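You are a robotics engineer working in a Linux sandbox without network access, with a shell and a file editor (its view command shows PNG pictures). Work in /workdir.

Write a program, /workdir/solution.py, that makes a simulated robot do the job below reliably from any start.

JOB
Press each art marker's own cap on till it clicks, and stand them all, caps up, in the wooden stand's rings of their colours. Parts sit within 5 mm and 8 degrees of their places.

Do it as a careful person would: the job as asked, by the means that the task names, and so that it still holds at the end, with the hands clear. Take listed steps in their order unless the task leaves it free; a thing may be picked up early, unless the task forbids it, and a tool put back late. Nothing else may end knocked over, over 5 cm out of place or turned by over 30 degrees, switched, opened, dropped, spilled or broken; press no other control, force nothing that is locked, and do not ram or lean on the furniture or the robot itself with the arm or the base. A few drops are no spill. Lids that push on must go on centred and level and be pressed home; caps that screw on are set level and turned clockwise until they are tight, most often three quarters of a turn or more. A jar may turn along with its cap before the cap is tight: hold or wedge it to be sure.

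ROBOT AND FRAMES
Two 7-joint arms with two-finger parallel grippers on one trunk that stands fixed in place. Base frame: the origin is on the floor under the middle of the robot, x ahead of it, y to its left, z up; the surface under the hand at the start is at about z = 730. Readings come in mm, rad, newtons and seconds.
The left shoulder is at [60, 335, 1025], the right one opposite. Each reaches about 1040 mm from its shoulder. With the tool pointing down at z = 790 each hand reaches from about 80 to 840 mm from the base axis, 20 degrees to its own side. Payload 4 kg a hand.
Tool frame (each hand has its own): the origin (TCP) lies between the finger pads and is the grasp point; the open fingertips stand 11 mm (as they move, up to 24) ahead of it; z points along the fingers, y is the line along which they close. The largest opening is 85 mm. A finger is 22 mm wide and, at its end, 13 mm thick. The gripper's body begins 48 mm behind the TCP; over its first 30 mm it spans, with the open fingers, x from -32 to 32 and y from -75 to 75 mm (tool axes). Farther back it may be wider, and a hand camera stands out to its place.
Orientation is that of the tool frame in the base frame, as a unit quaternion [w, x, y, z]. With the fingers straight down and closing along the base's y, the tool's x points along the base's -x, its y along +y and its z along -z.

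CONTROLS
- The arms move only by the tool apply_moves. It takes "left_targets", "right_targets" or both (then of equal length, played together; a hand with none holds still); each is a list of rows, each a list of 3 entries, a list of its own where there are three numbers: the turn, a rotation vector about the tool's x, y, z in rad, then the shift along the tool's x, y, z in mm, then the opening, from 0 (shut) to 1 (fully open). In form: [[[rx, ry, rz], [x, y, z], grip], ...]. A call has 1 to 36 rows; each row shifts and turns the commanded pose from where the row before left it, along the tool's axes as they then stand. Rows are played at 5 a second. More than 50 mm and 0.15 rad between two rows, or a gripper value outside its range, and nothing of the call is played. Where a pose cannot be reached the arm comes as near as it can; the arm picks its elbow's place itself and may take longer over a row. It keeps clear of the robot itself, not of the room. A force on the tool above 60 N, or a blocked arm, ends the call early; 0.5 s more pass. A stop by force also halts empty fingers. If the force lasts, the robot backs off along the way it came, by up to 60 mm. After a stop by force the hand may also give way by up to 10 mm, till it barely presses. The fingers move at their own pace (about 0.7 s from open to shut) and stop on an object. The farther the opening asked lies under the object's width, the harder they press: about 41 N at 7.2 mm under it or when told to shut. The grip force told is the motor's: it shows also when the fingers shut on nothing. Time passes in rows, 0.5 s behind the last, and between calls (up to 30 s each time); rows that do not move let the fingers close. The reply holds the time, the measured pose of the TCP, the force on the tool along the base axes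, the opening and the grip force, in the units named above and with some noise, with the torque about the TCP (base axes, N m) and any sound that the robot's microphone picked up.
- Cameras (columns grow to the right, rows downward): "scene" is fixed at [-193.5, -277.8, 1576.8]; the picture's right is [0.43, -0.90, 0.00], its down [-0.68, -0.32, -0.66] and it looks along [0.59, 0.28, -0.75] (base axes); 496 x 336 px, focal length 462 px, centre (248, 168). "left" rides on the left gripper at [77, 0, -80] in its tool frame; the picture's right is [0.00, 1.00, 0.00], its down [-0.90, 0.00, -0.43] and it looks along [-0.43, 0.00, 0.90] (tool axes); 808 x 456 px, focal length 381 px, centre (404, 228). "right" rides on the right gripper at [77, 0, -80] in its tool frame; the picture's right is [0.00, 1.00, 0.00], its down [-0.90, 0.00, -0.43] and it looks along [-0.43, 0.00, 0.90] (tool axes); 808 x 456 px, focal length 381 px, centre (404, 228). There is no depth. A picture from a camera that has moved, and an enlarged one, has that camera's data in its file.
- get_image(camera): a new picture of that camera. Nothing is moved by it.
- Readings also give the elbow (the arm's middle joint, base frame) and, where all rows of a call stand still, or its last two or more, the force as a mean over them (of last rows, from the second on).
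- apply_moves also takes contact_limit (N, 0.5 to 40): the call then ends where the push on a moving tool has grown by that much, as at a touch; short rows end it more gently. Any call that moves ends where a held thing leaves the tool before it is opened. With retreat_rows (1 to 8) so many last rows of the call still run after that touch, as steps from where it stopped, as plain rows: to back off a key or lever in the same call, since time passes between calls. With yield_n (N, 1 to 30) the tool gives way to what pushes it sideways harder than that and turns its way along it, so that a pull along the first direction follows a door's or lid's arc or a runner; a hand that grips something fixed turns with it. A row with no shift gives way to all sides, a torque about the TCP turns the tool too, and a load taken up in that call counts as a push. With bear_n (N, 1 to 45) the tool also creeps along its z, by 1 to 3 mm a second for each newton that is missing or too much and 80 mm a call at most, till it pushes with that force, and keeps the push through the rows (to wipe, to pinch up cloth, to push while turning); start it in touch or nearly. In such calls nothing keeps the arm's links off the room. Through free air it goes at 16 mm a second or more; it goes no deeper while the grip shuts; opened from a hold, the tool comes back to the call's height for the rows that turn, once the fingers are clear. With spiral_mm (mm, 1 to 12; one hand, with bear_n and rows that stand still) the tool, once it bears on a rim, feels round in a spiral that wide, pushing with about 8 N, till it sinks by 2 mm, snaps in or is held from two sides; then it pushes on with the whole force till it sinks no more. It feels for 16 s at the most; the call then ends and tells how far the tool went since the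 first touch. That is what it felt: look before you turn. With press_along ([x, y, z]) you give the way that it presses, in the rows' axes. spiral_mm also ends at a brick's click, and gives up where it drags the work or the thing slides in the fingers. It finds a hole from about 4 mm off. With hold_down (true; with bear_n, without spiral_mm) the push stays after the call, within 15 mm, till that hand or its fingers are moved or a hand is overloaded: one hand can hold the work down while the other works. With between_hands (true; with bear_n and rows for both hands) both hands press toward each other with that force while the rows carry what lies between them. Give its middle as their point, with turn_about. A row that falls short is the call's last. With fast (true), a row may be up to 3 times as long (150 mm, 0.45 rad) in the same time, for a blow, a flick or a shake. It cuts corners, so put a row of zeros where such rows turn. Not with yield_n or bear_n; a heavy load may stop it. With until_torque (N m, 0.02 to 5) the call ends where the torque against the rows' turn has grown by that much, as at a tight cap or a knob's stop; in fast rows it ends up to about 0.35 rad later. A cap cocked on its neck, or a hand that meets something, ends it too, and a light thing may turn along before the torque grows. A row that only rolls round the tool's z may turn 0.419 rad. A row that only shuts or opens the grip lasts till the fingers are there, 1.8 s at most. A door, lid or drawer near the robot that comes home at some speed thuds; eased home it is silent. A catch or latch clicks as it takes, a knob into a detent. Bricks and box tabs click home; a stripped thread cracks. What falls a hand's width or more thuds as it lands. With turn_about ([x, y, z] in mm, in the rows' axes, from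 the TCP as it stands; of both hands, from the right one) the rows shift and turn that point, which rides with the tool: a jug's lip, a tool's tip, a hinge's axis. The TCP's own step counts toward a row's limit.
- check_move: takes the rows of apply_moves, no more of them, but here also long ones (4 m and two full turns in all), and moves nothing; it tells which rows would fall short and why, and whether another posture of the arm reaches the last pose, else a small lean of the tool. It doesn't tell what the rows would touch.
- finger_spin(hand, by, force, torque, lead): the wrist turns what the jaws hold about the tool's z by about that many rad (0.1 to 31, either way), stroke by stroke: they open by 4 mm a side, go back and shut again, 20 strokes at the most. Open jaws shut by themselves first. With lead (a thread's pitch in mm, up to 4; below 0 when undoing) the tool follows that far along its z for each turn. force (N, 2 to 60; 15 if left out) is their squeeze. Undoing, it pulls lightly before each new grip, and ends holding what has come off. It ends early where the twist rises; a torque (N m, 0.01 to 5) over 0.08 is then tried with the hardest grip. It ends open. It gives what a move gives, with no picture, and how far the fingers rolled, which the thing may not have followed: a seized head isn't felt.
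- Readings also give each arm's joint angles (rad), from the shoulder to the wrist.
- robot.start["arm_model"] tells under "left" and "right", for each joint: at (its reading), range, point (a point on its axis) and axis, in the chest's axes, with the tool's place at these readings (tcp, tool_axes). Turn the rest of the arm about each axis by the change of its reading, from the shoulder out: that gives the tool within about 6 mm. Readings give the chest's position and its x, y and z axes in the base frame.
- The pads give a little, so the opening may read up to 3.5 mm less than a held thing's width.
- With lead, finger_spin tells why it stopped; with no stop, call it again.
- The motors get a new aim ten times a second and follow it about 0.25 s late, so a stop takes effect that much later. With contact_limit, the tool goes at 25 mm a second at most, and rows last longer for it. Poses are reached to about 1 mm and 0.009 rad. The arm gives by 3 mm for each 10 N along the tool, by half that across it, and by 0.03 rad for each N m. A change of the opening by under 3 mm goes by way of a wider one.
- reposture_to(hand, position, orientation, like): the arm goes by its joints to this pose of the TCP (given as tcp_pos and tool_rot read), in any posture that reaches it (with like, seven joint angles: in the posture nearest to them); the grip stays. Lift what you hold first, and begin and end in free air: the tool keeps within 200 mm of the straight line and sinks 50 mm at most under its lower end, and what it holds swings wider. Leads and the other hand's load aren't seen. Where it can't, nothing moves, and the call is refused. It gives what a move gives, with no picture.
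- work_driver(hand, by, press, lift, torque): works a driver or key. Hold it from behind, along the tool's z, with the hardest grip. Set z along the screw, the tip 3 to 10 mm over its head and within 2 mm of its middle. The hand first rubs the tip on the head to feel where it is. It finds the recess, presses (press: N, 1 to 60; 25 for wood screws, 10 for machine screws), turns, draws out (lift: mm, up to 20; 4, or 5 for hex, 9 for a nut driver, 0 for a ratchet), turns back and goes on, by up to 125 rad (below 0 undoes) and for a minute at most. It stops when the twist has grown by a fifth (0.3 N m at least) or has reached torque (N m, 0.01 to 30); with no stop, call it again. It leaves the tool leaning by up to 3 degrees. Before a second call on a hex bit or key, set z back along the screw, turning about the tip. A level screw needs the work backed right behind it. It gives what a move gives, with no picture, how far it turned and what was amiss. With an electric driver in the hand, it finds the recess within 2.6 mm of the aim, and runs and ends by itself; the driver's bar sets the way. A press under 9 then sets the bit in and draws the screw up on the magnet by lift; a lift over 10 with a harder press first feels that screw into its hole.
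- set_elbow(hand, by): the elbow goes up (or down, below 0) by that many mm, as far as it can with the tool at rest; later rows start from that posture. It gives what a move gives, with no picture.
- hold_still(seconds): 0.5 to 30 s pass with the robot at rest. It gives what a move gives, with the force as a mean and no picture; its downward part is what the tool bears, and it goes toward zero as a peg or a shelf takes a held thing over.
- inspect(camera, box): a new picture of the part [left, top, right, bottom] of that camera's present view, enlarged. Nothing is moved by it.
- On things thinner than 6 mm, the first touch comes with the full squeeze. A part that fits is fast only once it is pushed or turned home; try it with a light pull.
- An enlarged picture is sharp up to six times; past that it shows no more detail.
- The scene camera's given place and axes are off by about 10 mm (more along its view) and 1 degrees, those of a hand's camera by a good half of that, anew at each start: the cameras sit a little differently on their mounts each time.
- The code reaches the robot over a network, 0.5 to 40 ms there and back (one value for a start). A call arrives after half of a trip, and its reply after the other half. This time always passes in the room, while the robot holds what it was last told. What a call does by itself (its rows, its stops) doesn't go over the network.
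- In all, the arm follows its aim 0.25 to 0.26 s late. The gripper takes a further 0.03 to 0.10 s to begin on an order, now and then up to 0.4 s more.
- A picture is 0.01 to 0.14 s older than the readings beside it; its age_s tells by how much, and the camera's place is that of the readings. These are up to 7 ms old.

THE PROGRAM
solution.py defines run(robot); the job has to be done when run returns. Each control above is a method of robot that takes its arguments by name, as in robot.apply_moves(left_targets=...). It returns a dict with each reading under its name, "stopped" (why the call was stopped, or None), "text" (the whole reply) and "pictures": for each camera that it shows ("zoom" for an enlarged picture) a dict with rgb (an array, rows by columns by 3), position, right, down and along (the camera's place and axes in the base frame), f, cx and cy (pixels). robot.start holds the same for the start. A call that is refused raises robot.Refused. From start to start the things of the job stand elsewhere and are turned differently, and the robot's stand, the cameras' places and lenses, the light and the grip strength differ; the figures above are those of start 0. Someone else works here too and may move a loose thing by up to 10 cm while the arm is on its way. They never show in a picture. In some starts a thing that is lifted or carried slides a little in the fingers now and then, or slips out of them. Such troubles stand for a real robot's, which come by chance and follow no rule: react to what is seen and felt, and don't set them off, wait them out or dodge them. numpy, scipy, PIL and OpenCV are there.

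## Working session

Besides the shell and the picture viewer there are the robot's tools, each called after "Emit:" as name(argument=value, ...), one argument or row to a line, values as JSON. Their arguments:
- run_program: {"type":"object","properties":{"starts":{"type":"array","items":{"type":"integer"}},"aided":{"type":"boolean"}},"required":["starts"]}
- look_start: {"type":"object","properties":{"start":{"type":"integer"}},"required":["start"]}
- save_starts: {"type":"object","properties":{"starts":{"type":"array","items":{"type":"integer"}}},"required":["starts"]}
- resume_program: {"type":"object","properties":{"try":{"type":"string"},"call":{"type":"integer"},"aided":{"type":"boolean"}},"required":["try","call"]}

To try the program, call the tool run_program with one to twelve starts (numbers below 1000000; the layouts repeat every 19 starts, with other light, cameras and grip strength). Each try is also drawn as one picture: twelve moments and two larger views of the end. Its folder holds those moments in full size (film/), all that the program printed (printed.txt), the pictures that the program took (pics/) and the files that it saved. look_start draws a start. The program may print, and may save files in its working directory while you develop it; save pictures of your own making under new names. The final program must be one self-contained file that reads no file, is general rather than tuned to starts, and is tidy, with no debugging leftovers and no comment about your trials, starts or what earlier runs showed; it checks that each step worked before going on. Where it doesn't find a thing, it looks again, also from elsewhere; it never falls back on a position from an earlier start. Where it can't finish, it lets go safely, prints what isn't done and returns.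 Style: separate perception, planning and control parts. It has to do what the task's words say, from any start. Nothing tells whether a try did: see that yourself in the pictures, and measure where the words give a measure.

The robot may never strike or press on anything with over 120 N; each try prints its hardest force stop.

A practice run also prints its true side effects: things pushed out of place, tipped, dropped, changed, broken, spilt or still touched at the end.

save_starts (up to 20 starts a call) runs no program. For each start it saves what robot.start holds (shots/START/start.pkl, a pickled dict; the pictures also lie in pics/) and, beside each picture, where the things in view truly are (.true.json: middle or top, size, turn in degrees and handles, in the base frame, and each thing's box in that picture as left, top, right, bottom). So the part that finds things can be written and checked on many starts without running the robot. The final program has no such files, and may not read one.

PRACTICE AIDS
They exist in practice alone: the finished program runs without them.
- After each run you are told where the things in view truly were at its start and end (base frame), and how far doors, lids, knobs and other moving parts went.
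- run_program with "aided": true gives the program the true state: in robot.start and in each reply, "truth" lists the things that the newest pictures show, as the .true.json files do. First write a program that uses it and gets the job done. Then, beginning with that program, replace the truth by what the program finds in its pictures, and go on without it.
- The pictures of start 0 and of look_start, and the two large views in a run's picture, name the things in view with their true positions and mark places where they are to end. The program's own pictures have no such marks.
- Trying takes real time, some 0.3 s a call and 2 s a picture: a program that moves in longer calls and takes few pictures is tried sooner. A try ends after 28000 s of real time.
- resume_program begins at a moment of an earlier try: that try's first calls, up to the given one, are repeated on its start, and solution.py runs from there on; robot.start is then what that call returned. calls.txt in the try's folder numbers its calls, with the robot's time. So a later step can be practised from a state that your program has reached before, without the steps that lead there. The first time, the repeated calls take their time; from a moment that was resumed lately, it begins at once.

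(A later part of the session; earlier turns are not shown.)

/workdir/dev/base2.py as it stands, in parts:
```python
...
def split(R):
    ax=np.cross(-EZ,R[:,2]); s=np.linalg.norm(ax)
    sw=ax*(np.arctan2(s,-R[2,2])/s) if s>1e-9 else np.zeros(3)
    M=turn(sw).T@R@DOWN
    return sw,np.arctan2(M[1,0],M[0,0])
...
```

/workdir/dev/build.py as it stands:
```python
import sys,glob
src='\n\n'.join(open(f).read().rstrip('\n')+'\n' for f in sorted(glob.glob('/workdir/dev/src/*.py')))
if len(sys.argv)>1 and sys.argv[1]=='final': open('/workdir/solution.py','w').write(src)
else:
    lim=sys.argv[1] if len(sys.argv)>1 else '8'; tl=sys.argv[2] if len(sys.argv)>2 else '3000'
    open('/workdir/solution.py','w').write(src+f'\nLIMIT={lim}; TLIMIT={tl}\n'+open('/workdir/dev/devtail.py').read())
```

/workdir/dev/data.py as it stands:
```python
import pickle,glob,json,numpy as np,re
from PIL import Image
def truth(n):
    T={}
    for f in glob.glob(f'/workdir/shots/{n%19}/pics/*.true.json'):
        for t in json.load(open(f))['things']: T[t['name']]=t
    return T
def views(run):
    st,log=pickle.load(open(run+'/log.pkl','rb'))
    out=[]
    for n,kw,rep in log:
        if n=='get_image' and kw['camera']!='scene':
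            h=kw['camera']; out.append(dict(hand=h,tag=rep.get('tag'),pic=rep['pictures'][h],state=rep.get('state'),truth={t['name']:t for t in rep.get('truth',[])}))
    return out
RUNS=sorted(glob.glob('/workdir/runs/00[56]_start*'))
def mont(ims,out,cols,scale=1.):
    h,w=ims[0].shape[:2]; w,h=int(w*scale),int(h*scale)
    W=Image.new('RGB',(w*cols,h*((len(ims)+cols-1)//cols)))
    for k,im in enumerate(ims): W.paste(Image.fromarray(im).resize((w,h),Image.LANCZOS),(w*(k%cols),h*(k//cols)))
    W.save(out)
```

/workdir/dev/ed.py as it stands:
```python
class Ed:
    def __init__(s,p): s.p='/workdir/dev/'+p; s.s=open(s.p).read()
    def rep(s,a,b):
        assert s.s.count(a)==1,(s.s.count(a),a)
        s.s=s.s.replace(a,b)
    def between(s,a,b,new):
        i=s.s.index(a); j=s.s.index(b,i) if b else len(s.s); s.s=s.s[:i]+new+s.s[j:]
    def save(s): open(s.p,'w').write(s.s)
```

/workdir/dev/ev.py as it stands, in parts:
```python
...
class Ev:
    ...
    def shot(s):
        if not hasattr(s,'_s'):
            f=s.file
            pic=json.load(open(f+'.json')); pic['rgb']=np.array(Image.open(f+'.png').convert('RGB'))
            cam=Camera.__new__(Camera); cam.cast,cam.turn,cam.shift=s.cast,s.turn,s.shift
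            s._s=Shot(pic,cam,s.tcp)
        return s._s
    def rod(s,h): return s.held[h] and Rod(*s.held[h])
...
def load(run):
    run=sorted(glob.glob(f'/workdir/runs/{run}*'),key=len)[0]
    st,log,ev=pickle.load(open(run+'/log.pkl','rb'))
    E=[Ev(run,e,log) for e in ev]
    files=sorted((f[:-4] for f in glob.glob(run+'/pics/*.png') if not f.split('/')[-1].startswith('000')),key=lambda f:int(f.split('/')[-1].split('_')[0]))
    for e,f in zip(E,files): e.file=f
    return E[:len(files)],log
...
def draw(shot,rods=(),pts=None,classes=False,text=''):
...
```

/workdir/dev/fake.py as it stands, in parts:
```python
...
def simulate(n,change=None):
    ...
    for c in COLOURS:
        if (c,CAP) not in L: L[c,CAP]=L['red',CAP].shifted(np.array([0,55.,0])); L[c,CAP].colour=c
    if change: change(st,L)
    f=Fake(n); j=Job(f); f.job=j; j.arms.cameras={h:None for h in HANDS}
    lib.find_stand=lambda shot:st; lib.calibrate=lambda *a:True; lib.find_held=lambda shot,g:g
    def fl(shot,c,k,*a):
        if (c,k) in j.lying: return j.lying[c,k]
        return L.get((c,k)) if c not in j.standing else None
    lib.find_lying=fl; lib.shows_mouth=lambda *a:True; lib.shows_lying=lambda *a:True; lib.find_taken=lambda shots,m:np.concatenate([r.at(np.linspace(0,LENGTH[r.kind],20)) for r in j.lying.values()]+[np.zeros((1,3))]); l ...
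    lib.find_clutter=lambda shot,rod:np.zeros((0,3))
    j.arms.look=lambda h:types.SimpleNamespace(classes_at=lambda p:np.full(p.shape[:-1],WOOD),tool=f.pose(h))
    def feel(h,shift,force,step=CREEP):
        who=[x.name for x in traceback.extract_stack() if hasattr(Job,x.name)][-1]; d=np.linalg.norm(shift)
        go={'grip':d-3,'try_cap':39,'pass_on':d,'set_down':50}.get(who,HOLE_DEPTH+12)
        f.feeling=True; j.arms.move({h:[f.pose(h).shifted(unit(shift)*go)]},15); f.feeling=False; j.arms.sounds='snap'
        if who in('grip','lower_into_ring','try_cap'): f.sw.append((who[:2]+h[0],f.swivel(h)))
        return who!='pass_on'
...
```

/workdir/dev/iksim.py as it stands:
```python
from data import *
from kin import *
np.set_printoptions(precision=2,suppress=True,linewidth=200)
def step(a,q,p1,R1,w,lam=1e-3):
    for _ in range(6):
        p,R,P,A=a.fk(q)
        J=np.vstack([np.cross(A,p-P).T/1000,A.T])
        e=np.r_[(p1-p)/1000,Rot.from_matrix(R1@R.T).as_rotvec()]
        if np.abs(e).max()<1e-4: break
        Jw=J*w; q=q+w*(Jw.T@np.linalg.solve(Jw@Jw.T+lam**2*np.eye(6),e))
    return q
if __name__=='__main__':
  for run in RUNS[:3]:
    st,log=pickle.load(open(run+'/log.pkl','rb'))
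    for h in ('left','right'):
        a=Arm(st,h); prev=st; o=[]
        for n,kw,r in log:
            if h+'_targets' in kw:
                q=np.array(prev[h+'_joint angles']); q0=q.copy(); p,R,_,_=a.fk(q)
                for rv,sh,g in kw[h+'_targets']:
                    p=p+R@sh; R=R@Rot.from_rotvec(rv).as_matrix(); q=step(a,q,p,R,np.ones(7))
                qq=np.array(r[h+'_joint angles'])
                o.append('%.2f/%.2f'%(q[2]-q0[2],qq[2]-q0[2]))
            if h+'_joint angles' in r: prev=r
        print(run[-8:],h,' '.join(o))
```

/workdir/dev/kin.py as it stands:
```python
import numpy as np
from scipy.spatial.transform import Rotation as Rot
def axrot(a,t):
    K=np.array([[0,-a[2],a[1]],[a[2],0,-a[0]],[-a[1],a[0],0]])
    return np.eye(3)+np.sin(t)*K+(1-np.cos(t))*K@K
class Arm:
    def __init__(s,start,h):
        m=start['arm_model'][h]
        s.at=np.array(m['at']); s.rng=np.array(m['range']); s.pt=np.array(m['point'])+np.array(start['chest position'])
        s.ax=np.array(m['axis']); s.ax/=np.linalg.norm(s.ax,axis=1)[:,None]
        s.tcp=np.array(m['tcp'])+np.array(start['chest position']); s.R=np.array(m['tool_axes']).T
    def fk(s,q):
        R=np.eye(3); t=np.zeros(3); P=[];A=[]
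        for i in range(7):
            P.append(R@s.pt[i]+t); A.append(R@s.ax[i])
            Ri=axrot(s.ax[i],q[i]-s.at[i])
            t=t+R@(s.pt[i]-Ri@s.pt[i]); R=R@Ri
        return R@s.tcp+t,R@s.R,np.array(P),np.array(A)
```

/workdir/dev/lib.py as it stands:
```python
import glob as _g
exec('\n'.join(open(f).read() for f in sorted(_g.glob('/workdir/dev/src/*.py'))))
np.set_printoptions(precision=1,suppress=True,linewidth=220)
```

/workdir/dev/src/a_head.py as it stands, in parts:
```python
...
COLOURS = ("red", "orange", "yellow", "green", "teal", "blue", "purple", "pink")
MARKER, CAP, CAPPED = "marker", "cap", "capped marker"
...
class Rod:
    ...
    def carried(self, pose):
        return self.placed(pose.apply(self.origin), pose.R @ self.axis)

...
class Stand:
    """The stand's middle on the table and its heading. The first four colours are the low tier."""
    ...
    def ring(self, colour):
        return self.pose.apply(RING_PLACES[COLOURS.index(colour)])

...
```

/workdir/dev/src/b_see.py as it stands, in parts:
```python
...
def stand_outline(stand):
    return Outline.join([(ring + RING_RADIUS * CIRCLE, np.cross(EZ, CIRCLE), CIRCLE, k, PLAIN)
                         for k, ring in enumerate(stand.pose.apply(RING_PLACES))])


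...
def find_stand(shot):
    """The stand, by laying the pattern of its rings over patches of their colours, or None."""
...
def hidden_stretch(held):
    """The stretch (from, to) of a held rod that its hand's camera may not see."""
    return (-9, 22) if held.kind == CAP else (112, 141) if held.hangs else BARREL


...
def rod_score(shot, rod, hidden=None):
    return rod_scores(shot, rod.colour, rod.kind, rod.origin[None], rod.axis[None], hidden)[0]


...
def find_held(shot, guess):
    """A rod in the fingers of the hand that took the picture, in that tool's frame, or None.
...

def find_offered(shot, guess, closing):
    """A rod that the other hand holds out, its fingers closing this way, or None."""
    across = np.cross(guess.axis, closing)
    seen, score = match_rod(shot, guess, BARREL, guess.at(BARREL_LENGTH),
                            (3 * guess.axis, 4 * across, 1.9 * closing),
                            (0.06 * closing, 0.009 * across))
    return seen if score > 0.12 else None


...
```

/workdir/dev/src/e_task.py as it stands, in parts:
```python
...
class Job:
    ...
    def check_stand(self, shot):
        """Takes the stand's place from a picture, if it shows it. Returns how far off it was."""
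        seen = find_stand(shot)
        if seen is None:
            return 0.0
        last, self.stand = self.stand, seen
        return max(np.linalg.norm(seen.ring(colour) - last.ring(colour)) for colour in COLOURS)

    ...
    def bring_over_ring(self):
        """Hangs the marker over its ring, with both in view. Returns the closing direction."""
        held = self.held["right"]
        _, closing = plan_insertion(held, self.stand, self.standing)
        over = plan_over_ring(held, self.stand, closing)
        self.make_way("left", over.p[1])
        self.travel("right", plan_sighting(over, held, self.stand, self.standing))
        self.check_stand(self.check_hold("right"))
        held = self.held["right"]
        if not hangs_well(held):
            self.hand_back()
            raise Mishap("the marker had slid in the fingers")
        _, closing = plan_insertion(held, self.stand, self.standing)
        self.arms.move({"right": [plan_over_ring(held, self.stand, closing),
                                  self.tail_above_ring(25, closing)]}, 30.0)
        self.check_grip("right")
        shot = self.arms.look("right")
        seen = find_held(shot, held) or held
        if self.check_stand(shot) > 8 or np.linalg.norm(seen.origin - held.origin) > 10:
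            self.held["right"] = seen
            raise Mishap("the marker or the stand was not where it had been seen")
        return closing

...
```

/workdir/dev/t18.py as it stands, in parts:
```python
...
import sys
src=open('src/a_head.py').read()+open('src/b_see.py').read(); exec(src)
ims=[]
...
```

```bash
cd /workdir/dev; python - <<'E'
from ed import Ed
e=Ed('src/e_task.py')
e.rep('''        seen = find_held(shot, held) or held
        if self.check_stand(shot) > 8 or np.linalg.norm(seen.origin - held.origin) > 10:
            self.held["right"] = seen
''','''        if self.check_stand(shot) > 8 or shows_shifted(shot, held):
''')
e.save()
e=Ed('src/b_see.py')
e.rep('''def find_offered(shot, guess, closing):''','''def shows_shifted(shot, held):
    """Whether a rod in the fingers is plainly no longer where it was measured to be."""
    if rod_score(shot, held.carried(shot.tool), hidden_stretch(held)) > 0.2:
        return False
    return np.linalg.norm((find_held(shot, held) or held).origin - held.origin) > 10


def find_offered(shot, guess, closing):''')
e.save()
E
sed -i 's/lib.shows_lying=/lib.shows_shifted=lambda *a:False; lib.shows_lying=/' fake.py
cat > slips.py <<'E'
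from ev import *
import sys
for pre in sys.argv[1:]:
  for d in sorted(glob.glob(f'/workdir/runs/{pre}*')):
    E,log=load(d.split('/')[-1])
    for i,(n,kw,r) in enumerate(log):
        if 'left the tool' in str(r.get('stopped')):
            h='left' if 'left hand' in r['stopped'] else 'right'; b=[e for e in E if e.call<=i][-1]; q=b.rod(h)
            nx=[e for e in E if e.call>i and 'grip' in e.where or e.call>i and 'approach' in e.where[-1:]][:1]
            t=q and nx and nx[0].truth.get(q.colour+' art marker'+(' cap' if q.kind==CAP else ''))
            print(d[-11:],i+1,'t%.0f'%r['t'],h,q and q.kind,b.where[-2:],r['stopped'][11:17],np.array(r[h+'_tcp_pos']),'stand',np.array(b.stand[:2]),'->',t and (t['centre'],t['yaw']))
E
python slips.py 010 011 012 | cut -c1-220
```

```text
010_start16 420 t744 left marker ['fetch', 'check_hold'] row 5  [324.7 220.1 884.5] stand [395.7 -18.7] -> ([308.0, 256.0, 738.0], 86.0)
011_start12 645 t1090 left marker ['fetch', 'check_hold'] row 13 [ 461.2  190.  1005. ] stand [454.7  38.2] -> ([325.0, 302.0, 738.0], 74.0)
/011_start9 32 t63 left None ['pick_up', 'approach'] row 6  [531.8 219.8 883.5] stand [460.9 -35.4] -> None
/011_start9 193 t335 left None ['pick_up', 'approach'] row 6  [545.   48.3 886.6] stand [461.  -35.3] -> None
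/011_start9 465 t787 left marker ['fetch', 'check_hold'] row 11 [ 423.1   17.1 1003.4] stand [453.8 -36.6] -> ([388.0, 59.0, 738.0], 74.0)
/012_start7 368 t633 left None ['pick_up', 'approach'] row 3  [778.1  54.4 918.2] stand [456.8   6.6] -> None
/012_start7 456 t769 left marker ['fetch', 'check_hold'] row 13 [362.9  85.5 999.9] stand [456.9   6.1] -> ([333.0, 134.0, 738.0], 62.0)
```

```bash
cd /workdir/dev; timeout 300 python fake.py 0 | cut -c1-150; python build.py 8 2500
```

```text
0 8 t633 rep 23 grl 27..42 grr 21..37 trr 32..63 lor 45..56
      self 7.14 hand_over pass_on [ 362. -182.  979.] [ 354. -243. 1025.]
      rarm 2.64 fetch pick_up grip [ 286. -136.  802.] [ 0.1 -0.1 -1. ]
```

Emit:
run_program(
  starts=[21,22,23,24,25,26,27,28,29,30,31,32],
)

```text
start 21: the program ran to its end; ended at 935 s after 559 calls; force stops 0; side effects: none; picture: runs/013_start21/film.png
truly, at the start (base frame, mm): marker stand middle [376.0, -1.0, 761.0], turned -37.0 degrees; red art marker middle [499.0, 240.0, 738.0], turned -86.0 degrees; orange art marker middle [314.0, 176.0, 738.0], turned -81.0 degrees; yellow art marker middle [479.0, 141.0, 738.0], turned -85.0 degrees; green art marker middle [299.0, 288.0, 738.0], turned -90.0 degrees; teal art marker middle [327.0, 132.0, 738.0], turned -91.0 degrees; blue art marker middle [464.0, 180.0, 738.0], turned -88.0 degrees; purple art marker middle [309.0, 242.0, 738.0], turned -92.0 degrees; pink art marker middle [465.0, 301.0, 738.0], turned -86.0 degrees; red art marker cap middle [308.0, -200.0, 740.0], turned 88.0 degrees; orange art marker cap middle [460.0, -247.0, 740.0], turned 97.0 degrees; yellow art marker cap middle [304.0, -315.0, 740.0], turned 105.0 degrees; green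 art marker cap middle [372.0, -149.0, 740.0], turned 79.0 degrees; teal art marker cap middle [385.0, -310.0, 740.0], turned 81.0 degrees; blue art marker cap middle [252.0, -268.0, 740.0], turned 103.0 degrees; purple art marker cap middle [372.0, -198.0, 740.0], turned 96.0 degrees
truly, at the end (base frame, mm): marker stand middle [376.0, -1.0, 761.0], turned -37.0 degrees; red art marker middle [308.0, 20.0, 805.0], turned 10.0 degrees; orange art marker middle [345.0, -7.0, 805.0], turned -3.0 degrees; yellow art marker middle [380.0, -34.0, 805.0], turned -89.0 degrees; green art marker middle [414.0, -60.0, 805.0], turned -74.0 degrees; teal art marker middle [337.0, 58.0, 823.0], turned -86.0 degrees; blue art marker middle [374.0, 32.0, 823.0], turned 130.0 degrees; purple art marker middle [409.0, 5.0, 823.0], turned 131.0 degrees; pink art marker middle [444.0, -22.0, 823.0], turned 135.0 degrees; red art marker cap middle [307.0, 20.0, 859.0], turned -88.0 degrees; orange art marker cap middle [344.0, -7.0, 859.0], turned -87.0 degrees; yellow art marker cap middle [380.0, -33.0, 859.0], turned 179.0 degrees; green art marker cap middle [414.0, -59.0, 859.0], turned -170.0 degrees; teal art marker cap middle [337.0, 59.0, 877.0], turned 166.0 degrees; blue art marker cap middle [374.0, 31.0, 877.0], turned 40.0 degrees; purple art marker cap middle [409.0, 4.0, 877.0], turned 41.0 degrees
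All markers are capped and stand.

start 22: the program ran to its end; ended at 922 s after 554 calls; force stops 0; side effects: none; picture: runs/013_start22/film.png
truly, at the start (base frame, mm): marker stand middle [353.0, 8.0, 761.0], turned 32.0 degrees; red art marker middle [473.0, 223.0, 738.0], turned -90.0 degrees; orange art marker middle [314.0, 183.0, 738.0], turned -96.0 degrees; yellow art marker middle [453.0, 131.0, 738.0], turned -84.0 degrees; green art marker middle [272.0, 292.0, 738.0], turned -92.0 degrees; teal art marker middle [295.0, 134.0, 738.0], turned -90.0 degrees; blue art marker middle [501.0, 169.0, 738.0], turned -88.0 degrees; purple art marker middle [293.0, 232.0, 738.0], turned -92.0 degrees; pink art marker middle [460.0, 289.0, 738.0], turned -92.0 degrees; red art marker cap middle [252.0, -203.0, 740.0], turned 84.0 degrees; orange art marker cap middle [345.0, -264.0, 740.0], turned 82.0 degrees; yellow art marker cap middle [285.0, -328.0, 740.0], turned 106.0 degrees; green art marker cap middle [324.0, -147.0, 740.0], turned 77.0 degrees; teal art marker cap middle [360.0, -307.0, 740.0], turned 82.0 degrees; blue art marker cap middle [283.0, -276.0, 740.0], turned 102.0 degrees; purple art marker cap middle [353.0, -208.0, 740.0], turned 96.0 degrees
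truly, at the end (base frame, mm): marker stand middle [353.0, 8.0, 761.0], turned 32.0 degrees; red art marker middle [310.0, -47.0, 805.0], turned -94.0 degrees; orange art marker middle [347.0, -24.0, 805.0], turned -6.0 degrees; yellow art marker middle [384.0, -2.0, 805.0], turned -5.0 degrees; green art marker middle [422.0, 22.0, 805.0], turned -4.0 degrees; teal art marker middle [284.0, -7.0, 823.0], turned -95.0 degrees; blue art marker middle [322.0, 17.0, 823.0], turned -160.0 degrees; purple art marker middle [359.0, 39.0, 823.0], turned -159.0 degrees; pink art marker middle [396.0, 63.0, 823.0], turned -160.0 degrees; red art marker cap middle [310.0, -46.0, 859.0], turned 167.0 degrees; orange art marker cap middle [346.0, -24.0, 859.0], turned -96.0 degrees; yellow art marker cap middle [384.0, -2.0, 859.0], turned -94.0 degrees; green art marker cap middle [421.0, 22.0, 859.0], turned -99.0 degrees; teal art marker cap middle [284.0, -6.0, 877.0], turned 169.0 degrees; blue art marker cap middle [323.0, 18.0, 877.0], turned 110.0 degrees; purple art marker cap middle [360.0, 39.0, 877.0], turned 101.0 degrees
A step did not work: the marker was no longer in its place.
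All markers are capped and stand.

start 23: the program ran to its end; ended at 1129 s after 747 calls; force stops 0; side effects: none; picture: runs/013_start23/film.png
truly, at the start (base frame, mm): marker stand middle [401.0, 14.0, 761.0], turned 170.0 degrees; red art marker middle [511.0, 275.0, 738.0], turned -83.0 degrees; orange art marker middle [358.0, 228.0, 738.0], turned -86.0 degrees; yellow art marker middle [535.0, 173.0, 738.0], turned -87.0 degrees; green art marker middle [348.0, 334.0, 738.0], turned -92.0 degrees; teal art marker middle [367.0, 169.0, 738.0], turned -74.0 degrees; blue art marker middle [544.0, 215.0, 738.0], turned -87.0 degrees; purple art marker middle [330.0, 269.0, 738.0], turned -90.0 degrees; pink art marker middle [506.0, 324.0, 738.0], turned -85.0 degrees; red art marker cap middle [344.0, -174.0, 740.0], turned 91.0 degrees; orange art marker cap middle [464.0, -208.0, 740.0], turned 92.0 degrees; green art marker cap middle [403.0, -106.0, 740.0], turned 77.0 degrees; teal art marker cap middle [553.0, -237.0, 740.0], turned 98.0 degrees; blue art marker cap middle [336.0, -234.0, 740.0], turned 103.0 degrees; purple art marker cap middle [408.0, -169.0, 740.0], turned 98.0 degrees; pink art marker cap middle [335.0, -134.0, 740.0], turned 109.0 degrees
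truly, at the end (base frame, mm): marker stand middle [401.0, 14.0, 761.0], turned 170.0 degrees; red art marker middle [470.0, 25.0, 805.0], turned -89.0 degrees; orange art marker middle [427.0, 34.0, 805.0], turned -57.0 degrees; yellow art marker middle [383.0, 42.0, 805.0], turned -50.0 degrees; green art marker middle [340.0, 50.0, 805.0], turned -154.0 degrees; teal art marker middle [460.0, -21.0, 823.0], turned -70.0 degrees; blue art marker middle [418.0, -13.0, 823.0], turned -20.0 degrees; purple art marker middle [375.0, -6.0, 823.0], turned -21.0 degrees; pink art marker middle [331.0, 3.0, 823.0], turned -20.0 degrees; red art marker cap middle [470.0, 26.0, 859.0], turned 175.0 degrees; orange art marker cap middle [426.0, 34.0, 859.0], turned -145.0 degrees; yellow art marker cap middle [382.0, 42.0, 859.0], turned -140.0 degrees; green art marker cap middle [340.0, 51.0, 859.0], turned -140.0 degrees; teal art marker cap middle [460.0, -20.0, 877.0], turned -159.0 degrees; blue art marker cap middle [417.0, -13.0, 877.0], turned -120.0 degrees; purple art marker cap middle [374.0, -6.0, 877.0], turned -115.0 degrees
A step did not work: the marker was no longer in its place.
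A step did not work: the marker was not seen from close by.
A step did not work: the marker was not seen from close by.
All markers are capped and stand.

start 24: the program ran to its end; ended at 894 s after 519 calls; force stops 0; side effects: none; picture: runs/013_start24/film.png
truly, at the start (base frame, mm): marker stand middle [482.0, -27.0, 761.0], turned -164.0 degrees; red art marker middle [561.0, 220.0, 738.0], turned -88.0 degrees; orange art marker middle [404.0, 177.0, 738.0], turned -85.0 degrees; yellow art marker middle [572.0, 136.0, 738.0], turned -85.0 degrees; green art marker middle [401.0, 285.0, 738.0], turned -90.0 degrees; teal art marker middle [419.0, 131.0, 738.0], turned -89.0 degrees; blue art marker middle [554.0, 171.0, 738.0], turned -90.0 degrees; purple art marker middle [389.0, 225.0, 738.0], turned -92.0 degrees; pink art marker middle [601.0, 294.0, 738.0], turned -91.0 degrees; red art marker cap middle [360.0, -215.0, 740.0], turned 87.0 degrees; orange art marker cap middle [515.0, -257.0, 740.0], turned 92.0 degrees; yellow art marker cap middle [396.0, -320.0, 740.0], turned 105.0 degrees; green art marker cap middle [468.0, -152.0, 740.0], turned 79.0 degrees; teal art marker cap middle [497.0, -308.0, 740.0], turned 84.0 degrees; blue art marker cap middle [326.0, -268.0, 740.0], turned 100.0 degrees; purple art marker cap middle [449.0, -216.0, 740.0], turned 96.0 degrees
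truly, at the end (base frame, mm): marker stand middle [482.0, -27.0, 761.0], turned -164.0 degrees; red art marker middle [537.0, 15.0, 805.0], turned -90.0 degrees; orange art marker middle [495.0, 3.0, 805.0], turned -29.0 degrees; yellow art marker middle [453.0, -10.0, 805.0], turned -24.0 degrees; green art marker middle [411.0, -23.0, 805.0], turned -20.0 degrees; teal art marker middle [551.0, -31.0, 823.0], turned -40.0 degrees; blue art marker middle [509.0, -44.0, 823.0], turned 6.0 degrees; purple art marker middle [467.0, -55.0, 823.0], turned 6.0 degrees; pink art marker middle [426.0, -68.0, 823.0], turned 6.0 degrees; red art marker cap middle [537.0, 16.0, 859.0], turned 169.0 degrees; orange art marker cap middle [494.0, 3.0, 859.0], turned -114.0 degrees; yellow art marker cap middle [452.0, -9.0, 859.0], turned -130.0 degrees; green art marker cap middle [411.0, -23.0, 859.0], turned -109.0 degrees; teal art marker cap middle [550.0, -30.0, 877.0], turned -130.0 degrees; blue art marker cap middle [508.0, -44.0, 877.0], turned -85.0 degrees; purple art marker cap middle [466.0, -56.0, 877.0], turned -80.0 degrees
A step did not work: the capped marker had slid in the left hand.
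A step did not work: the marker or the stand was not where it had been seen.
All markers are capped and stand.

start 25: the program ran to its end; ended at 1449 s after 856 calls; force stops 0; side effects: none; picture: runs/013_start25/film.png
truly, at the start (base frame, mm): marker stand middle [680.0, -35.0, 761.0], turned 5.0 degrees; red art marker middle [757.0, 235.0, 738.0], turned -82.0 degrees; orange art marker middle [598.0, 172.0, 738.0], turned -92.0 degrees; yellow art marker middle [735.0, 94.0, 738.0], turned -90.0 degrees; green art marker middle [569.0, 301.0, 738.0], turned -83.0 degrees; teal art marker middle [665.0, 130.0, 738.0], turned -92.0 degrees; blue art marker middle [767.0, 172.0, 738.0], turned -92.0 degrees; purple art marker middle [590.0, 243.0, 738.0], turned -86.0 degrees; pink art marker middle [755.0, 277.0, 738.0], turned -91.0 degrees; red art marker cap middle [595.0, -216.0, 740.0], turned 92.0 degrees; orange art marker cap middle [658.0, -272.0, 740.0], turned 86.0 degrees; yellow art marker cap middle [525.0, -347.0, 740.0], turned 100.0 degrees; green art marker cap middle [689.0, -126.0, 740.0], turned 86.0 degrees; teal art marker cap middle [718.0, -312.0, 740.0], turned 80.0 degrees; blue art marker cap middle [520.0, -258.0, 740.0], turned 98.0 degrees; purple art marker cap middle [699.0, -188.0, 740.0], turned 102.0 degrees
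truly, at the end (base frame, mm): marker stand middle [680.0, -35.0, 761.0], turned 5.0 degrees; red art marker middle [616.0, -64.0, 805.0], turned -91.0 degrees; orange art marker middle [660.0, -61.0, 805.0], turned -29.0 degrees; yellow art marker middle [704.0, -57.0, 805.0], turned -9.0 degrees; green art marker middle [747.0, -53.0, 805.0], turned 40.0 degrees; teal art marker middle [612.0, -16.0, 823.0], turned -40.0 degrees; blue art marker middle [657.0, -12.0, 823.0], turned -10.0 degrees; pink art marker middle [671.0, 247.0, 738.0], turned -90.0 degrees; red art marker cap middle [616.0, -63.0, 859.0], turned 180.0 degrees; orange art marker cap middle [660.0, -61.0, 859.0], turned -120.0 degrees; yellow art marker cap middle [704.0, -57.0, 859.0], turned -100.0 degrees; green art marker cap middle [746.0, -54.0, 859.0], turned -39.0 degrees; teal art marker cap middle [611.0, -15.0, 877.0], turned -129.0 degrees; blue art marker cap middle [656.0, -12.0, 877.0], turned -101.0 degrees; purple art marker cap middle [700.0, -9.0, 877.0], turned -99.0 degrees; pink art marker cap middle [725.0, 248.0, 739.0], turned 175.0 degrees
A step did not work: the marker or the stand was not where it had been seen.
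A step did not work: the marker or the stand was not where it had been seen.
A step did not work: the marker or the stand was not where it had been seen.
A step did not work: the marker or the stand was not where it had been seen.
A step did not work: the marker or the stand was not where it had been seen.
A step did not work: the marker or the stand was not where it had been seen.
A step did not work: the marker or the stand was not where it had been seen.
A step did not work: the marker or the stand was not where it had been seen.
A step did not work: the marker or the stand was not where it had been seen.
A step did not work: the marker or the stand was not where it had been seen.
A step did not work: the marker or the stand was not where it had been seen.
A step did not work: the marker or the stand was not where it had been seen.
A step did not work: the marker or the stand was not where it had been seen.
A step did not work: the marker or the stand was not where it had been seen.
A step did not work: the marker or the stand was not where it had been seen.
A step did not work: the marker or the stand was not where it had been seen.
A step did not work: the marker or the stand was not where it had been seen.
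A step did not work: the marker or the stand was not where it had been seen.
A step did not work: the marker or the stand was not where it had been seen.
A step did not work: the marker or the stand was not where it had been seen.
A step did not work: the marker or the stand was not where it had been seen.
A step did not work: the marker or the stand was not where it had been seen.
A step did not work: the marker or the stand was not where it had been seen.
A step did not work: the marker or the stand was not where it had been seen.
A step did not work: the marker or the stand was not where it had been seen.
A step did not work: the marker or the stand was not where it had been seen.
A step did not work: the marker or the stand was not where it had been seen.
Not done: pink

start 26: the program ran to its end; ended at 879 s after 545 calls; force stops 0; side effects: none; picture: runs/013_start26/film.png
truly, at the start (base frame, mm): marker stand middle [456.0, 6.0, 761.0], turned -28.0 degrees; red art marker middle [473.0, 227.0, 738.0], turned -90.0 degrees; orange art marker middle [313.0, 180.0, 738.0], turned -94.0 degrees; yellow art marker middle [491.0, 119.0, 738.0], turned -92.0 degrees; green art marker middle [283.0, 294.0, 738.0], turned -83.0 degrees; teal art marker middle [322.0, 127.0, 738.0], turned -86.0 degrees; blue art marker middle [490.0, 176.0, 738.0], turned -95.0 degrees; purple art marker middle [292.0, 221.0, 738.0], turned -89.0 degrees; pink art marker middle [509.0, 290.0, 738.0], turned -87.0 degrees; red art marker cap middle [255.0, -201.0, 740.0], turned 85.0 degrees; orange art marker cap middle [356.0, -267.0, 740.0], turned 84.0 degrees; yellow art marker cap middle [263.0, -313.0, 740.0], turned 98.0 degrees; green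 art marker cap middle [405.0, -132.0, 740.0], turned 86.0 degrees; teal art marker cap middle [418.0, -308.0, 740.0], turned 86.0 degrees; blue art marker cap middle [225.0, -242.0, 740.0], turned 96.0 degrees; purple art marker cap middle [379.0, -215.0, 740.0], turned 99.0 degrees
truly, at the end (base frame, mm): marker stand middle [456.0, 6.0, 761.0], turned -28.0 degrees; red art marker middle [387.0, 17.0, 805.0], turned -90.0 degrees; orange art marker middle [426.0, -4.0, 805.0], turned -67.0 degrees; yellow art marker middle [464.0, -25.0, 805.0], turned -66.0 degrees; green art marker middle [503.0, -46.0, 805.0], turned -65.0 degrees; teal art marker middle [409.0, 59.0, 823.0], turned -94.0 degrees; blue art marker middle [449.0, 38.0, 823.0], turned 139.0 degrees; purple art marker middle [488.0, 16.0, 823.0], turned 110.0 degrees; pink art marker middle [525.0, -4.0, 823.0], turned 141.0 degrees; red art marker cap middle [387.0, 18.0, 859.0], turned 180.0 degrees; orange art marker cap middle [425.0, -3.0, 859.0], turned -163.0 degrees; yellow art marker cap middle [463.0, -24.0, 859.0], turned -155.0 degrees; green art marker cap middle [502.0, -46.0, 859.0], turned -157.0 degrees; teal art marker cap middle [409.0, 60.0, 877.0], turned 176.0 degrees; blue art marker cap middle [450.0, 37.0, 877.0], turned 49.0 degrees; purple art marker cap middle [488.0, 15.0, 877.0], turned 12.0 degrees
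All markers are capped and stand.

start 27: the program ran to its end; ended at 910 s after 547 calls; force stops 0; side effects: none; picture: runs/013_start27/film.png
truly, at the start (base frame, mm): marker stand middle [405.0, -16.0, 761.0], turned 166.0 degrees; red art marker middle [494.0, 173.0, 738.0], turned -91.0 degrees; orange art marker middle [289.0, 140.0, 738.0], turned -92.0 degrees; yellow art marker middle [466.0, 84.0, 738.0], turned -87.0 degrees; green art marker middle [277.0, 238.0, 738.0], turned -82.0 degrees; teal art marker middle [308.0, 95.0, 738.0], turned -92.0 degrees; blue art marker middle [500.0, 133.0, 738.0], turned -93.0 degrees; purple art marker middle [337.0, 177.0, 738.0], turned -88.0 degrees; pink art marker middle [504.0, 248.0, 738.0], turned -88.0 degrees; red art marker cap middle [265.0, -248.0, 740.0], turned 83.0 degrees; orange art marker cap middle [351.0, -304.0, 740.0], turned 86.0 degrees; yellow art marker cap middle [275.0, -365.0, 740.0], turned 103.0 degrees; green art marker cap middle [406.0, -186.0, 740.0], turned 87.0 degrees; teal art marker cap middle [360.0, -348.0, 740.0], turned 80.0 degrees; blue art marker cap middle [250.0, -294.0, 740.0], turned 98.0 degrees; purple art marker cap middle [433.0, -257.0, 740.0], turned 100.0 degrees
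truly, at the end (base frame, mm): marker stand middle [405.0, -16.0, 761.0], turned 166.0 degrees; red art marker middle [474.0, -9.0, 805.0], turned -90.0 degrees; orange art marker middle [432.0, 2.0, 805.0], turned -70.0 degrees; yellow art marker middle [389.0, 12.0, 805.0], turned -55.0 degrees; green art marker middle [346.0, 23.0, 805.0], turned -50.0 degrees; teal art marker middle [463.0, -56.0, 823.0], turned 69.0 degrees; blue art marker middle [420.0, -45.0, 823.0], turned -25.0 degrees; purple art marker middle [377.0, -35.0, 823.0], turned -29.0 degrees; pink art marker middle [335.0, -24.0, 823.0], turned -25.0 degrees; red art marker cap middle [475.0, -8.0, 859.0], turned 174.0 degrees; orange art marker cap middle [432.0, 3.0, 859.0], turned -145.0 degrees; yellow art marker cap middle [388.0, 13.0, 859.0], turned -144.0 degrees; green art marker cap middle [346.0, 24.0, 859.0], turned -145.0 degrees; teal art marker cap middle [462.0, -55.0, 877.0], turned -170.0 degrees; blue art marker cap middle [419.0, -44.0, 877.0], turned -115.0 degrees; purple art marker cap middle [377.0, -34.0, 877.0], turned -117.0 degrees
A step did not work: the marker was no longer in its place.
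All markers are capped and stand.

start 28: the program ran to its end; ended at 871 s after 548 calls; force stops 0; side effects: none; picture: runs/013_start28/film.png
truly, at the start (base frame, mm): marker stand middle [461.0, -36.0, 761.0], turned -20.0 degrees; red art marker middle [559.0, 218.0, 738.0], turned -90.0 degrees; orange art marker middle [399.0, 176.0, 738.0], turned -87.0 degrees; yellow art marker middle [600.0, 135.0, 738.0], turned -88.0 degrees; green art marker middle [421.0, 276.0, 738.0], turned -92.0 degrees; teal art marker middle [396.0, 93.0, 738.0], turned -83.0 degrees; blue art marker middle [625.0, 171.0, 738.0], turned -89.0 degrees; purple art marker middle [396.0, 217.0, 738.0], turned -85.0 degrees; pink art marker middle [572.0, 270.0, 738.0], turned -94.0 degrees; red art marker cap middle [340.0, -209.0, 740.0], turned 85.0 degrees; orange art marker cap middle [497.0, -261.0, 740.0], turned 91.0 degrees; yellow art marker cap middle [405.0, -313.0, 740.0], turned 102.0 degrees; green art marker cap middle [477.0, -163.0, 740.0], turned 77.0 degrees; teal art marker cap middle [516.0, -336.0, 740.0], turned 89.0 degrees; blue art marker cap middle [402.0, -271.0, 740.0], turned 101.0 degrees; purple art marker cap middle [513.0, -212.0, 740.0], turned 103.0 degrees
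truly, at the end (base frame, mm): marker stand middle [461.0, -36.0, 761.0], turned -20.0 degrees; red art marker middle [391.0, -36.0, 805.0], turned -90.0 degrees; orange art marker middle [432.0, -51.0, 805.0], turned -55.0 degrees; yellow art marker middle [473.0, -66.0, 805.0], turned -55.0 degrees; green art marker middle [515.0, -80.0, 805.0], turned -59.0 degrees; teal art marker middle [407.0, 9.0, 823.0], turned -86.0 degrees; blue art marker middle [448.0, -6.0, 823.0], turned 151.0 degrees; purple art marker middle [490.0, -20.0, 823.0], turned 149.0 degrees; pink art marker middle [531.0, -36.0, 823.0], turned 150.0 degrees; red art marker cap middle [391.0, -35.0, 859.0], turned 169.0 degrees; orange art marker cap middle [432.0, -51.0, 859.0], turned -144.0 degrees; yellow art marker cap middle [472.0, -65.0, 859.0], turned -145.0 degrees; green art marker cap middle [514.0, -79.0, 859.0], turned -145.0 degrees; teal art marker cap middle [407.0, 10.0, 877.0], turned 179.0 degrees; blue art marker cap middle [449.0, -7.0, 877.0], turned 49.0 degrees; purple art marker cap middle [491.0, -21.0, 877.0], turned 60.0 degrees
All markers are capped and stand.

start 29: the program ran to its end; ended at 847 s after 512 calls; force stops 0; side effects: none; picture: runs/013_start29/film.png
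truly, at the start (base frame, mm): marker stand middle [485.0, -61.0, 761.0], turned 88.0 degrees; red art marker middle [468.0, 230.0, 738.0], turned -81.0 degrees; orange art marker middle [307.0, 182.0, 738.0], turned -87.0 degrees; yellow art marker middle [468.0, 139.0, 738.0], turned -87.0 degrees; green art marker middle [314.0, 289.0, 738.0], turned -98.0 degrees; teal art marker middle [306.0, 145.0, 738.0], turned -90.0 degrees; blue art marker middle [471.0, 185.0, 738.0], turned -90.0 degrees; purple art marker middle [299.0, 232.0, 738.0], turned -86.0 degrees; pink art marker middle [478.0, 278.0, 738.0], turned -92.0 degrees; red art marker cap middle [316.0, -225.0, 740.0], turned 93.0 degrees; orange art marker cap middle [409.0, -254.0, 740.0], turned 91.0 degrees; yellow art marker cap middle [277.0, -311.0, 740.0], turned 103.0 degrees; green art marker cap middle [324.0, -153.0, 740.0], turned 71.0 degrees; teal art marker cap middle [371.0, -296.0, 740.0], turned 82.0 degrees; blue art marker cap middle [240.0, -253.0, 740.0], turned 100.0 degrees; purple art marker cap middle [408.0, -199.0, 740.0], turned 102.0 degrees
truly, at the end (base frame, mm): marker stand middle [485.0, -61.0, 761.0], turned 88.0 degrees; red art marker middle [507.0, -128.0, 805.0], turned -90.0 degrees; orange art marker middle [508.0, -84.0, 805.0], turned -93.0 degrees; yellow art marker middle [509.0, -39.0, 805.0], turned -89.0 degrees; green art marker middle [510.0, 4.0, 805.0], turned -89.0 degrees; teal art marker middle [459.0, -126.0, 823.0], turned -96.0 degrees; blue art marker middle [460.0, -83.0, 823.0], turned -94.0 degrees; purple art marker middle [462.0, -39.0, 823.0], turned -90.0 degrees; pink art marker middle [463.0, 5.0, 823.0], turned -96.0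 degrees; red art marker cap middle [507.0, -127.0, 859.0], turned -177.0 degrees; orange art marker cap middle [508.0, -83.0, 859.0], turned 175.0 degrees; yellow art marker cap middle [509.0, -39.0, 859.0], turned 180.0 degrees; green art marker cap middle [510.0, 5.0, 859.0], turned 177.0 degrees; teal art marker cap middle [459.0, -125.0, 877.0], turned 153.0 degrees; blue art marker cap middle [460.0, -82.0, 877.0], turned -180.0 degrees; purple art marker cap middle [462.0, -38.0, 877.0], turned 180.0 degrees
All markers are capped and stand.

start 30: the program ran to its end; ended at 890 s after 539 calls; force stops 0; side effects: none; picture: runs/013_start30/film.png
truly, at the start (base frame, mm): marker stand middle [395.0, 33.0, 761.0], turned 79.0 degrees; red art marker middle [534.0, 280.0, 738.0], turned -87.0 degrees; orange art marker middle [357.0, 229.0, 738.0], turned -95.0 degrees; yellow art marker middle [502.0, 176.0, 738.0], turned -88.0 degrees; green art marker middle [334.0, 336.0, 738.0], turned -92.0 degrees; teal art marker middle [346.0, 181.0, 738.0], turned -86.0 degrees; blue art marker middle [548.0, 227.0, 738.0], turned -88.0 degrees; purple art marker middle [343.0, 283.0, 738.0], turned -90.0 degrees; pink art marker middle [544.0, 352.0, 738.0], turned -97.0 degrees; red art marker cap middle [336.0, -157.0, 740.0], turned 87.0 degrees; orange art marker cap middle [396.0, -217.0, 740.0], turned 83.0 degrees; yellow art marker cap middle [309.0, -272.0, 740.0], turned 102.0 degrees; green art marker cap middle [389.0, -103.0, 740.0], turned 77.0 degrees; teal art marker cap middle [443.0, -254.0, 740.0], turned 86.0 degrees; blue art marker cap middle [330.0, -218.0, 740.0], turned 102.0 degrees; purple art marker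 cap middle [419.0, -155.0, 740.0], turned 98.0 degrees
truly, at the end (base frame, mm): marker stand middle [395.0, 33.0, 761.0], turned 79.0 degrees; red art marker middle [405.0, -36.0, 805.0], turned -90.0 degrees; orange art marker middle [414.0, 7.0, 805.0], turned -96.0 degrees; yellow art marker middle [422.0, 51.0, 805.0], turned -90.0 degrees; green art marker middle [431.0, 93.0, 805.0], turned -90.0 degrees; teal art marker middle [358.0, -27.0, 823.0], turned -58.0 degrees; blue art marker middle [367.0, 17.0, 823.0], turned -90.0 degrees; purple art marker middle [376.0, 60.0, 823.0], turned -121.0 degrees; pink art marker middle [384.0, 103.0, 823.0], turned -90.0 degrees; red art marker cap middle [405.0, -35.0, 859.0], turned 173.0 degrees; orange art marker cap middle [414.0, 8.0, 859.0], turned 178.0 degrees; yellow art marker cap middle [422.0, 52.0, 859.0], turned 175.0 degrees; green art marker cap middle [431.0, 94.0, 859.0], turned -164.0 degrees; teal art marker cap middle [358.0, -26.0, 877.0], turned -150.0 degrees; blue art marker cap middle [367.0, 18.0, 877.0], turned 163.0 degrees; purple art marker cap middle [376.0, 61.0, 877.0], turned 161.0 degrees
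All markers are capped and stand.

start 31: the program ran to its end; ended at 885 s after 550 calls; force stops 0; side effects: none; picture: runs/013_start31/film.png
truly, at the start (base frame, mm): marker stand middle [455.0, 38.0, 761.0], turned 92.0 degrees; red art marker middle [504.0, 276.0, 738.0], turned -89.0 degrees; orange art marker middle [367.0, 232.0, 738.0], turned -89.0 degrees; yellow art marker middle [532.0, 158.0, 738.0], turned -89.0 degrees; green art marker middle [363.0, 318.0, 738.0], turned -87.0 degrees; teal art marker middle [355.0, 167.0, 738.0], turned -87.0 degrees; blue art marker middle [534.0, 209.0, 738.0], turned -90.0 degrees; purple art marker middle [339.0, 275.0, 738.0], turned -87.0 degrees; pink art marker middle [523.0, 351.0, 738.0], turned -87.0 degrees; red art marker cap middle [292.0, -154.0, 740.0], turned 85.0 degrees; orange art marker cap middle [452.0, -208.0, 740.0], turned 89.0 degrees; yellow art marker cap middle [329.0, -285.0, 740.0], turned 101.0 degrees; green art marker cap middle [453.0, -115.0, 740.0], turned 82.0 degrees; teal art marker cap middle [444.0, -270.0, 740.0], turned 85.0 degrees; blue art marker cap middle [301.0, -228.0, 740.0], turned 100.0 degrees; purple art marker cap middle [437.0, -159.0, 740.0], turned 100.0 degrees
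truly, at the end (base frame, mm): marker stand middle [455.0, 38.0, 761.0], turned 92.0 degrees; red art marker middle [481.0, -27.0, 805.0], turned -90.0 degrees; orange art marker middle [480.0, 17.0, 805.0], turned -95.0 degrees; yellow art marker middle [478.0, 62.0, 805.0], turned -90.0 degrees; green art marker middle [477.0, 105.0, 805.0], turned -94.0 degrees; teal art marker middle [434.0, -28.0, 823.0], turned -95.0 degrees; blue art marker middle [431.0, 15.0, 823.0], turned -89.0 degrees; purple art marker middle [430.0, 59.0, 823.0], turned -100.0 degrees; pink art marker middle [428.0, 103.0, 823.0], turned -90.0 degrees; red art marker cap middle [481.0, -26.0, 859.0], turned 167.0 degrees; orange art marker cap middle [480.0, 18.0, 859.0], turned 180.0 degrees; yellow art marker cap middle [478.0, 63.0, 859.0], turned -179.0 degrees; green art marker cap middle [476.0, 106.0, 859.0], turned -179.0 degrees; teal art marker cap middle [434.0, -27.0, 877.0], turned -180.0 degrees; blue art marker cap middle [431.0, 16.0, 877.0], turned 165.0 degrees; purple art marker cap middle [430.0, 60.0, 877.0], turned -179.0 degrees
All markers are capped and stand.

start 32: the program ran to its end; ended at 906 s after 529 calls; force stops 0; side effects: none; picture: runs/013_start32/film.png
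truly, at the start (base frame, mm): marker stand middle [468.0, 54.0, 761.0], turned -173.0 degrees; red art marker middle [520.0, 330.0, 738.0], turned -88.0 degrees; orange art marker middle [370.0, 282.0, 738.0], turned -91.0 degrees; yellow art marker middle [528.0, 198.0, 738.0], turned -94.0 degrees; green art marker middle [338.0, 382.0, 738.0], turned -85.0 degrees; teal art marker middle [328.0, 179.0, 738.0], turned -79.0 degrees; blue art marker middle [534.0, 251.0, 738.0], turned -92.0 degrees; purple art marker middle [360.0, 332.0, 738.0], turned -98.0 degrees; pink art marker middle [548.0, 376.0, 738.0], turned -92.0 degrees; red art marker cap middle [313.0, -103.0, 740.0], turned 86.0 degrees; orange art marker cap middle [440.0, -161.0, 740.0], turned 87.0 degrees; yellow art marker cap middle [283.0, -225.0, 740.0], turned 96.0 degrees; green art marker cap middle [447.0, -47.0, 740.0], turned 84.0 degrees; teal art marker cap middle [480.0, -240.0, 740.0], turned 94.0 degrees; blue art marker cap middle [292.0, -181.0, 740.0], turned 99.0 degrees; purple art marker cap middle [379.0, -112.0, 740.0], turned 90.0 degrees
truly, at the end (base frame, mm): marker stand middle [468.0, 54.0, 761.0], turned -173.0 degrees; red art marker middle [530.0, 86.0, 805.0], turned -49.0 degrees; orange art marker middle [487.0, 81.0, 805.0], turned -35.0 degrees; yellow art marker middle [442.0, 74.0, 805.0], turned -29.0 degrees; green art marker middle [399.0, 69.0, 805.0], turned -30.0 degrees; teal art marker middle [536.0, 38.0, 823.0], turned 76.0 degrees; blue art marker middle [493.0, 32.0, 823.0], turned 0.0 degrees; purple art marker middle [449.0, 26.0, 823.0], turned -3.0 degrees; pink art marker middle [405.0, 21.0, 823.0], turned -4.0 degrees; red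 art marker cap middle [529.0, 87.0, 859.0], turned -146.0 degrees; orange art marker cap middle [486.0, 81.0, 859.0], turned -121.0 degrees; yellow art marker cap middle [441.0, 75.0, 859.0], turned -124.0 degrees; green art marker cap middle [398.0, 70.0, 859.0], turned -109.0 degrees; teal art marker cap middle [535.0, 39.0, 877.0], turned -142.0 degrees; blue art marker cap middle [492.0, 32.0, 877.0], turned -103.0 degrees; purple art marker cap middle [448.0, 26.0, 877.0], turned -94.0 degrees
A step did not work: the marker was no longer in its place.
All markers are capped and stand.
```

```bash
cd /workdir/dev; python - <<'E'
from ev import *
E,log=load('013_start25'); ims=[]; n=0
for i,e in enumerate(E):
    if e.where[-1]=='bring_over_ring':
        h=e.rod('right'); st=Stand(*e.stand); s=find_stand(e.shot)
        off=s and max(np.linalg.norm(s.ring(c)-st.ring(c)) for c in COLOURS)
        if n<12 or h.colour=='pink' and n%5==0: print(e.call,h.colour,np.round(e.stand,2),s and np.round([s.x,s.y,s.heading],2),off and round(off,1),shows_shifted(e.shot,h),'%.2f'%rod_score(e.shot,h.carried(e.shot.tool),hidden_stretch(h)))
        n+=1
        if (off and off>8 or shows_shifted(e.shot,h)) and len(ims)<4 and (not ims or h.colour=='pink'):
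            for q in (E[i-1],e):
                s=find_stand(q.shot); ims.append(draw(q.shot,[q.rod('right').carried(q.shot.tool)],s and stand_outline(s).points,text=str(q.call)))
mont(ims,'m.png',2,1)
E
```

```text
78 red [679.8 -34.6   0.1] [679.9 -34.1   0.1] 0.5 False 0.66
139 orange [680.2 -34.5   0.1] [679.5 -34.6   0.1] 0.7 False 0.35
208 yellow [679.9 -34.5   0.1] [679.4 -34.6   0.1] 0.5 False 0.91
262 green [680.5 -34.6   0.1] None None True 0.03
267 green [680.5 -34.6   0.1] None None True 0.03
272 green [680.5 -34.6   0.1] None None True 0.03
277 green [680.5 -34.6   0.1] None None True 0.04
282 green [680.5 -34.6   0.1] None None True 0.06
287 green [680.5 -34.6   0.1] None None True 0.04
360 teal [679.7 -34.6   0.1] [679.9 -34.6   0.1] 0.2 False 0.40
425 blue [679.7 -34.6   0.1] None None False 0.81
489 purple [680.7 -34.7   0.1] None None True 0.09
565 pink [680.7 -34.7   0.1] None None True 0.12
590 pink [680.7 -34.7   0.1] None None True 0.08
704 pink [680.1 -34.7   0.1] None None True 0.09
796 pink [680.1 -34.7   0.1] None None True 0.06
```

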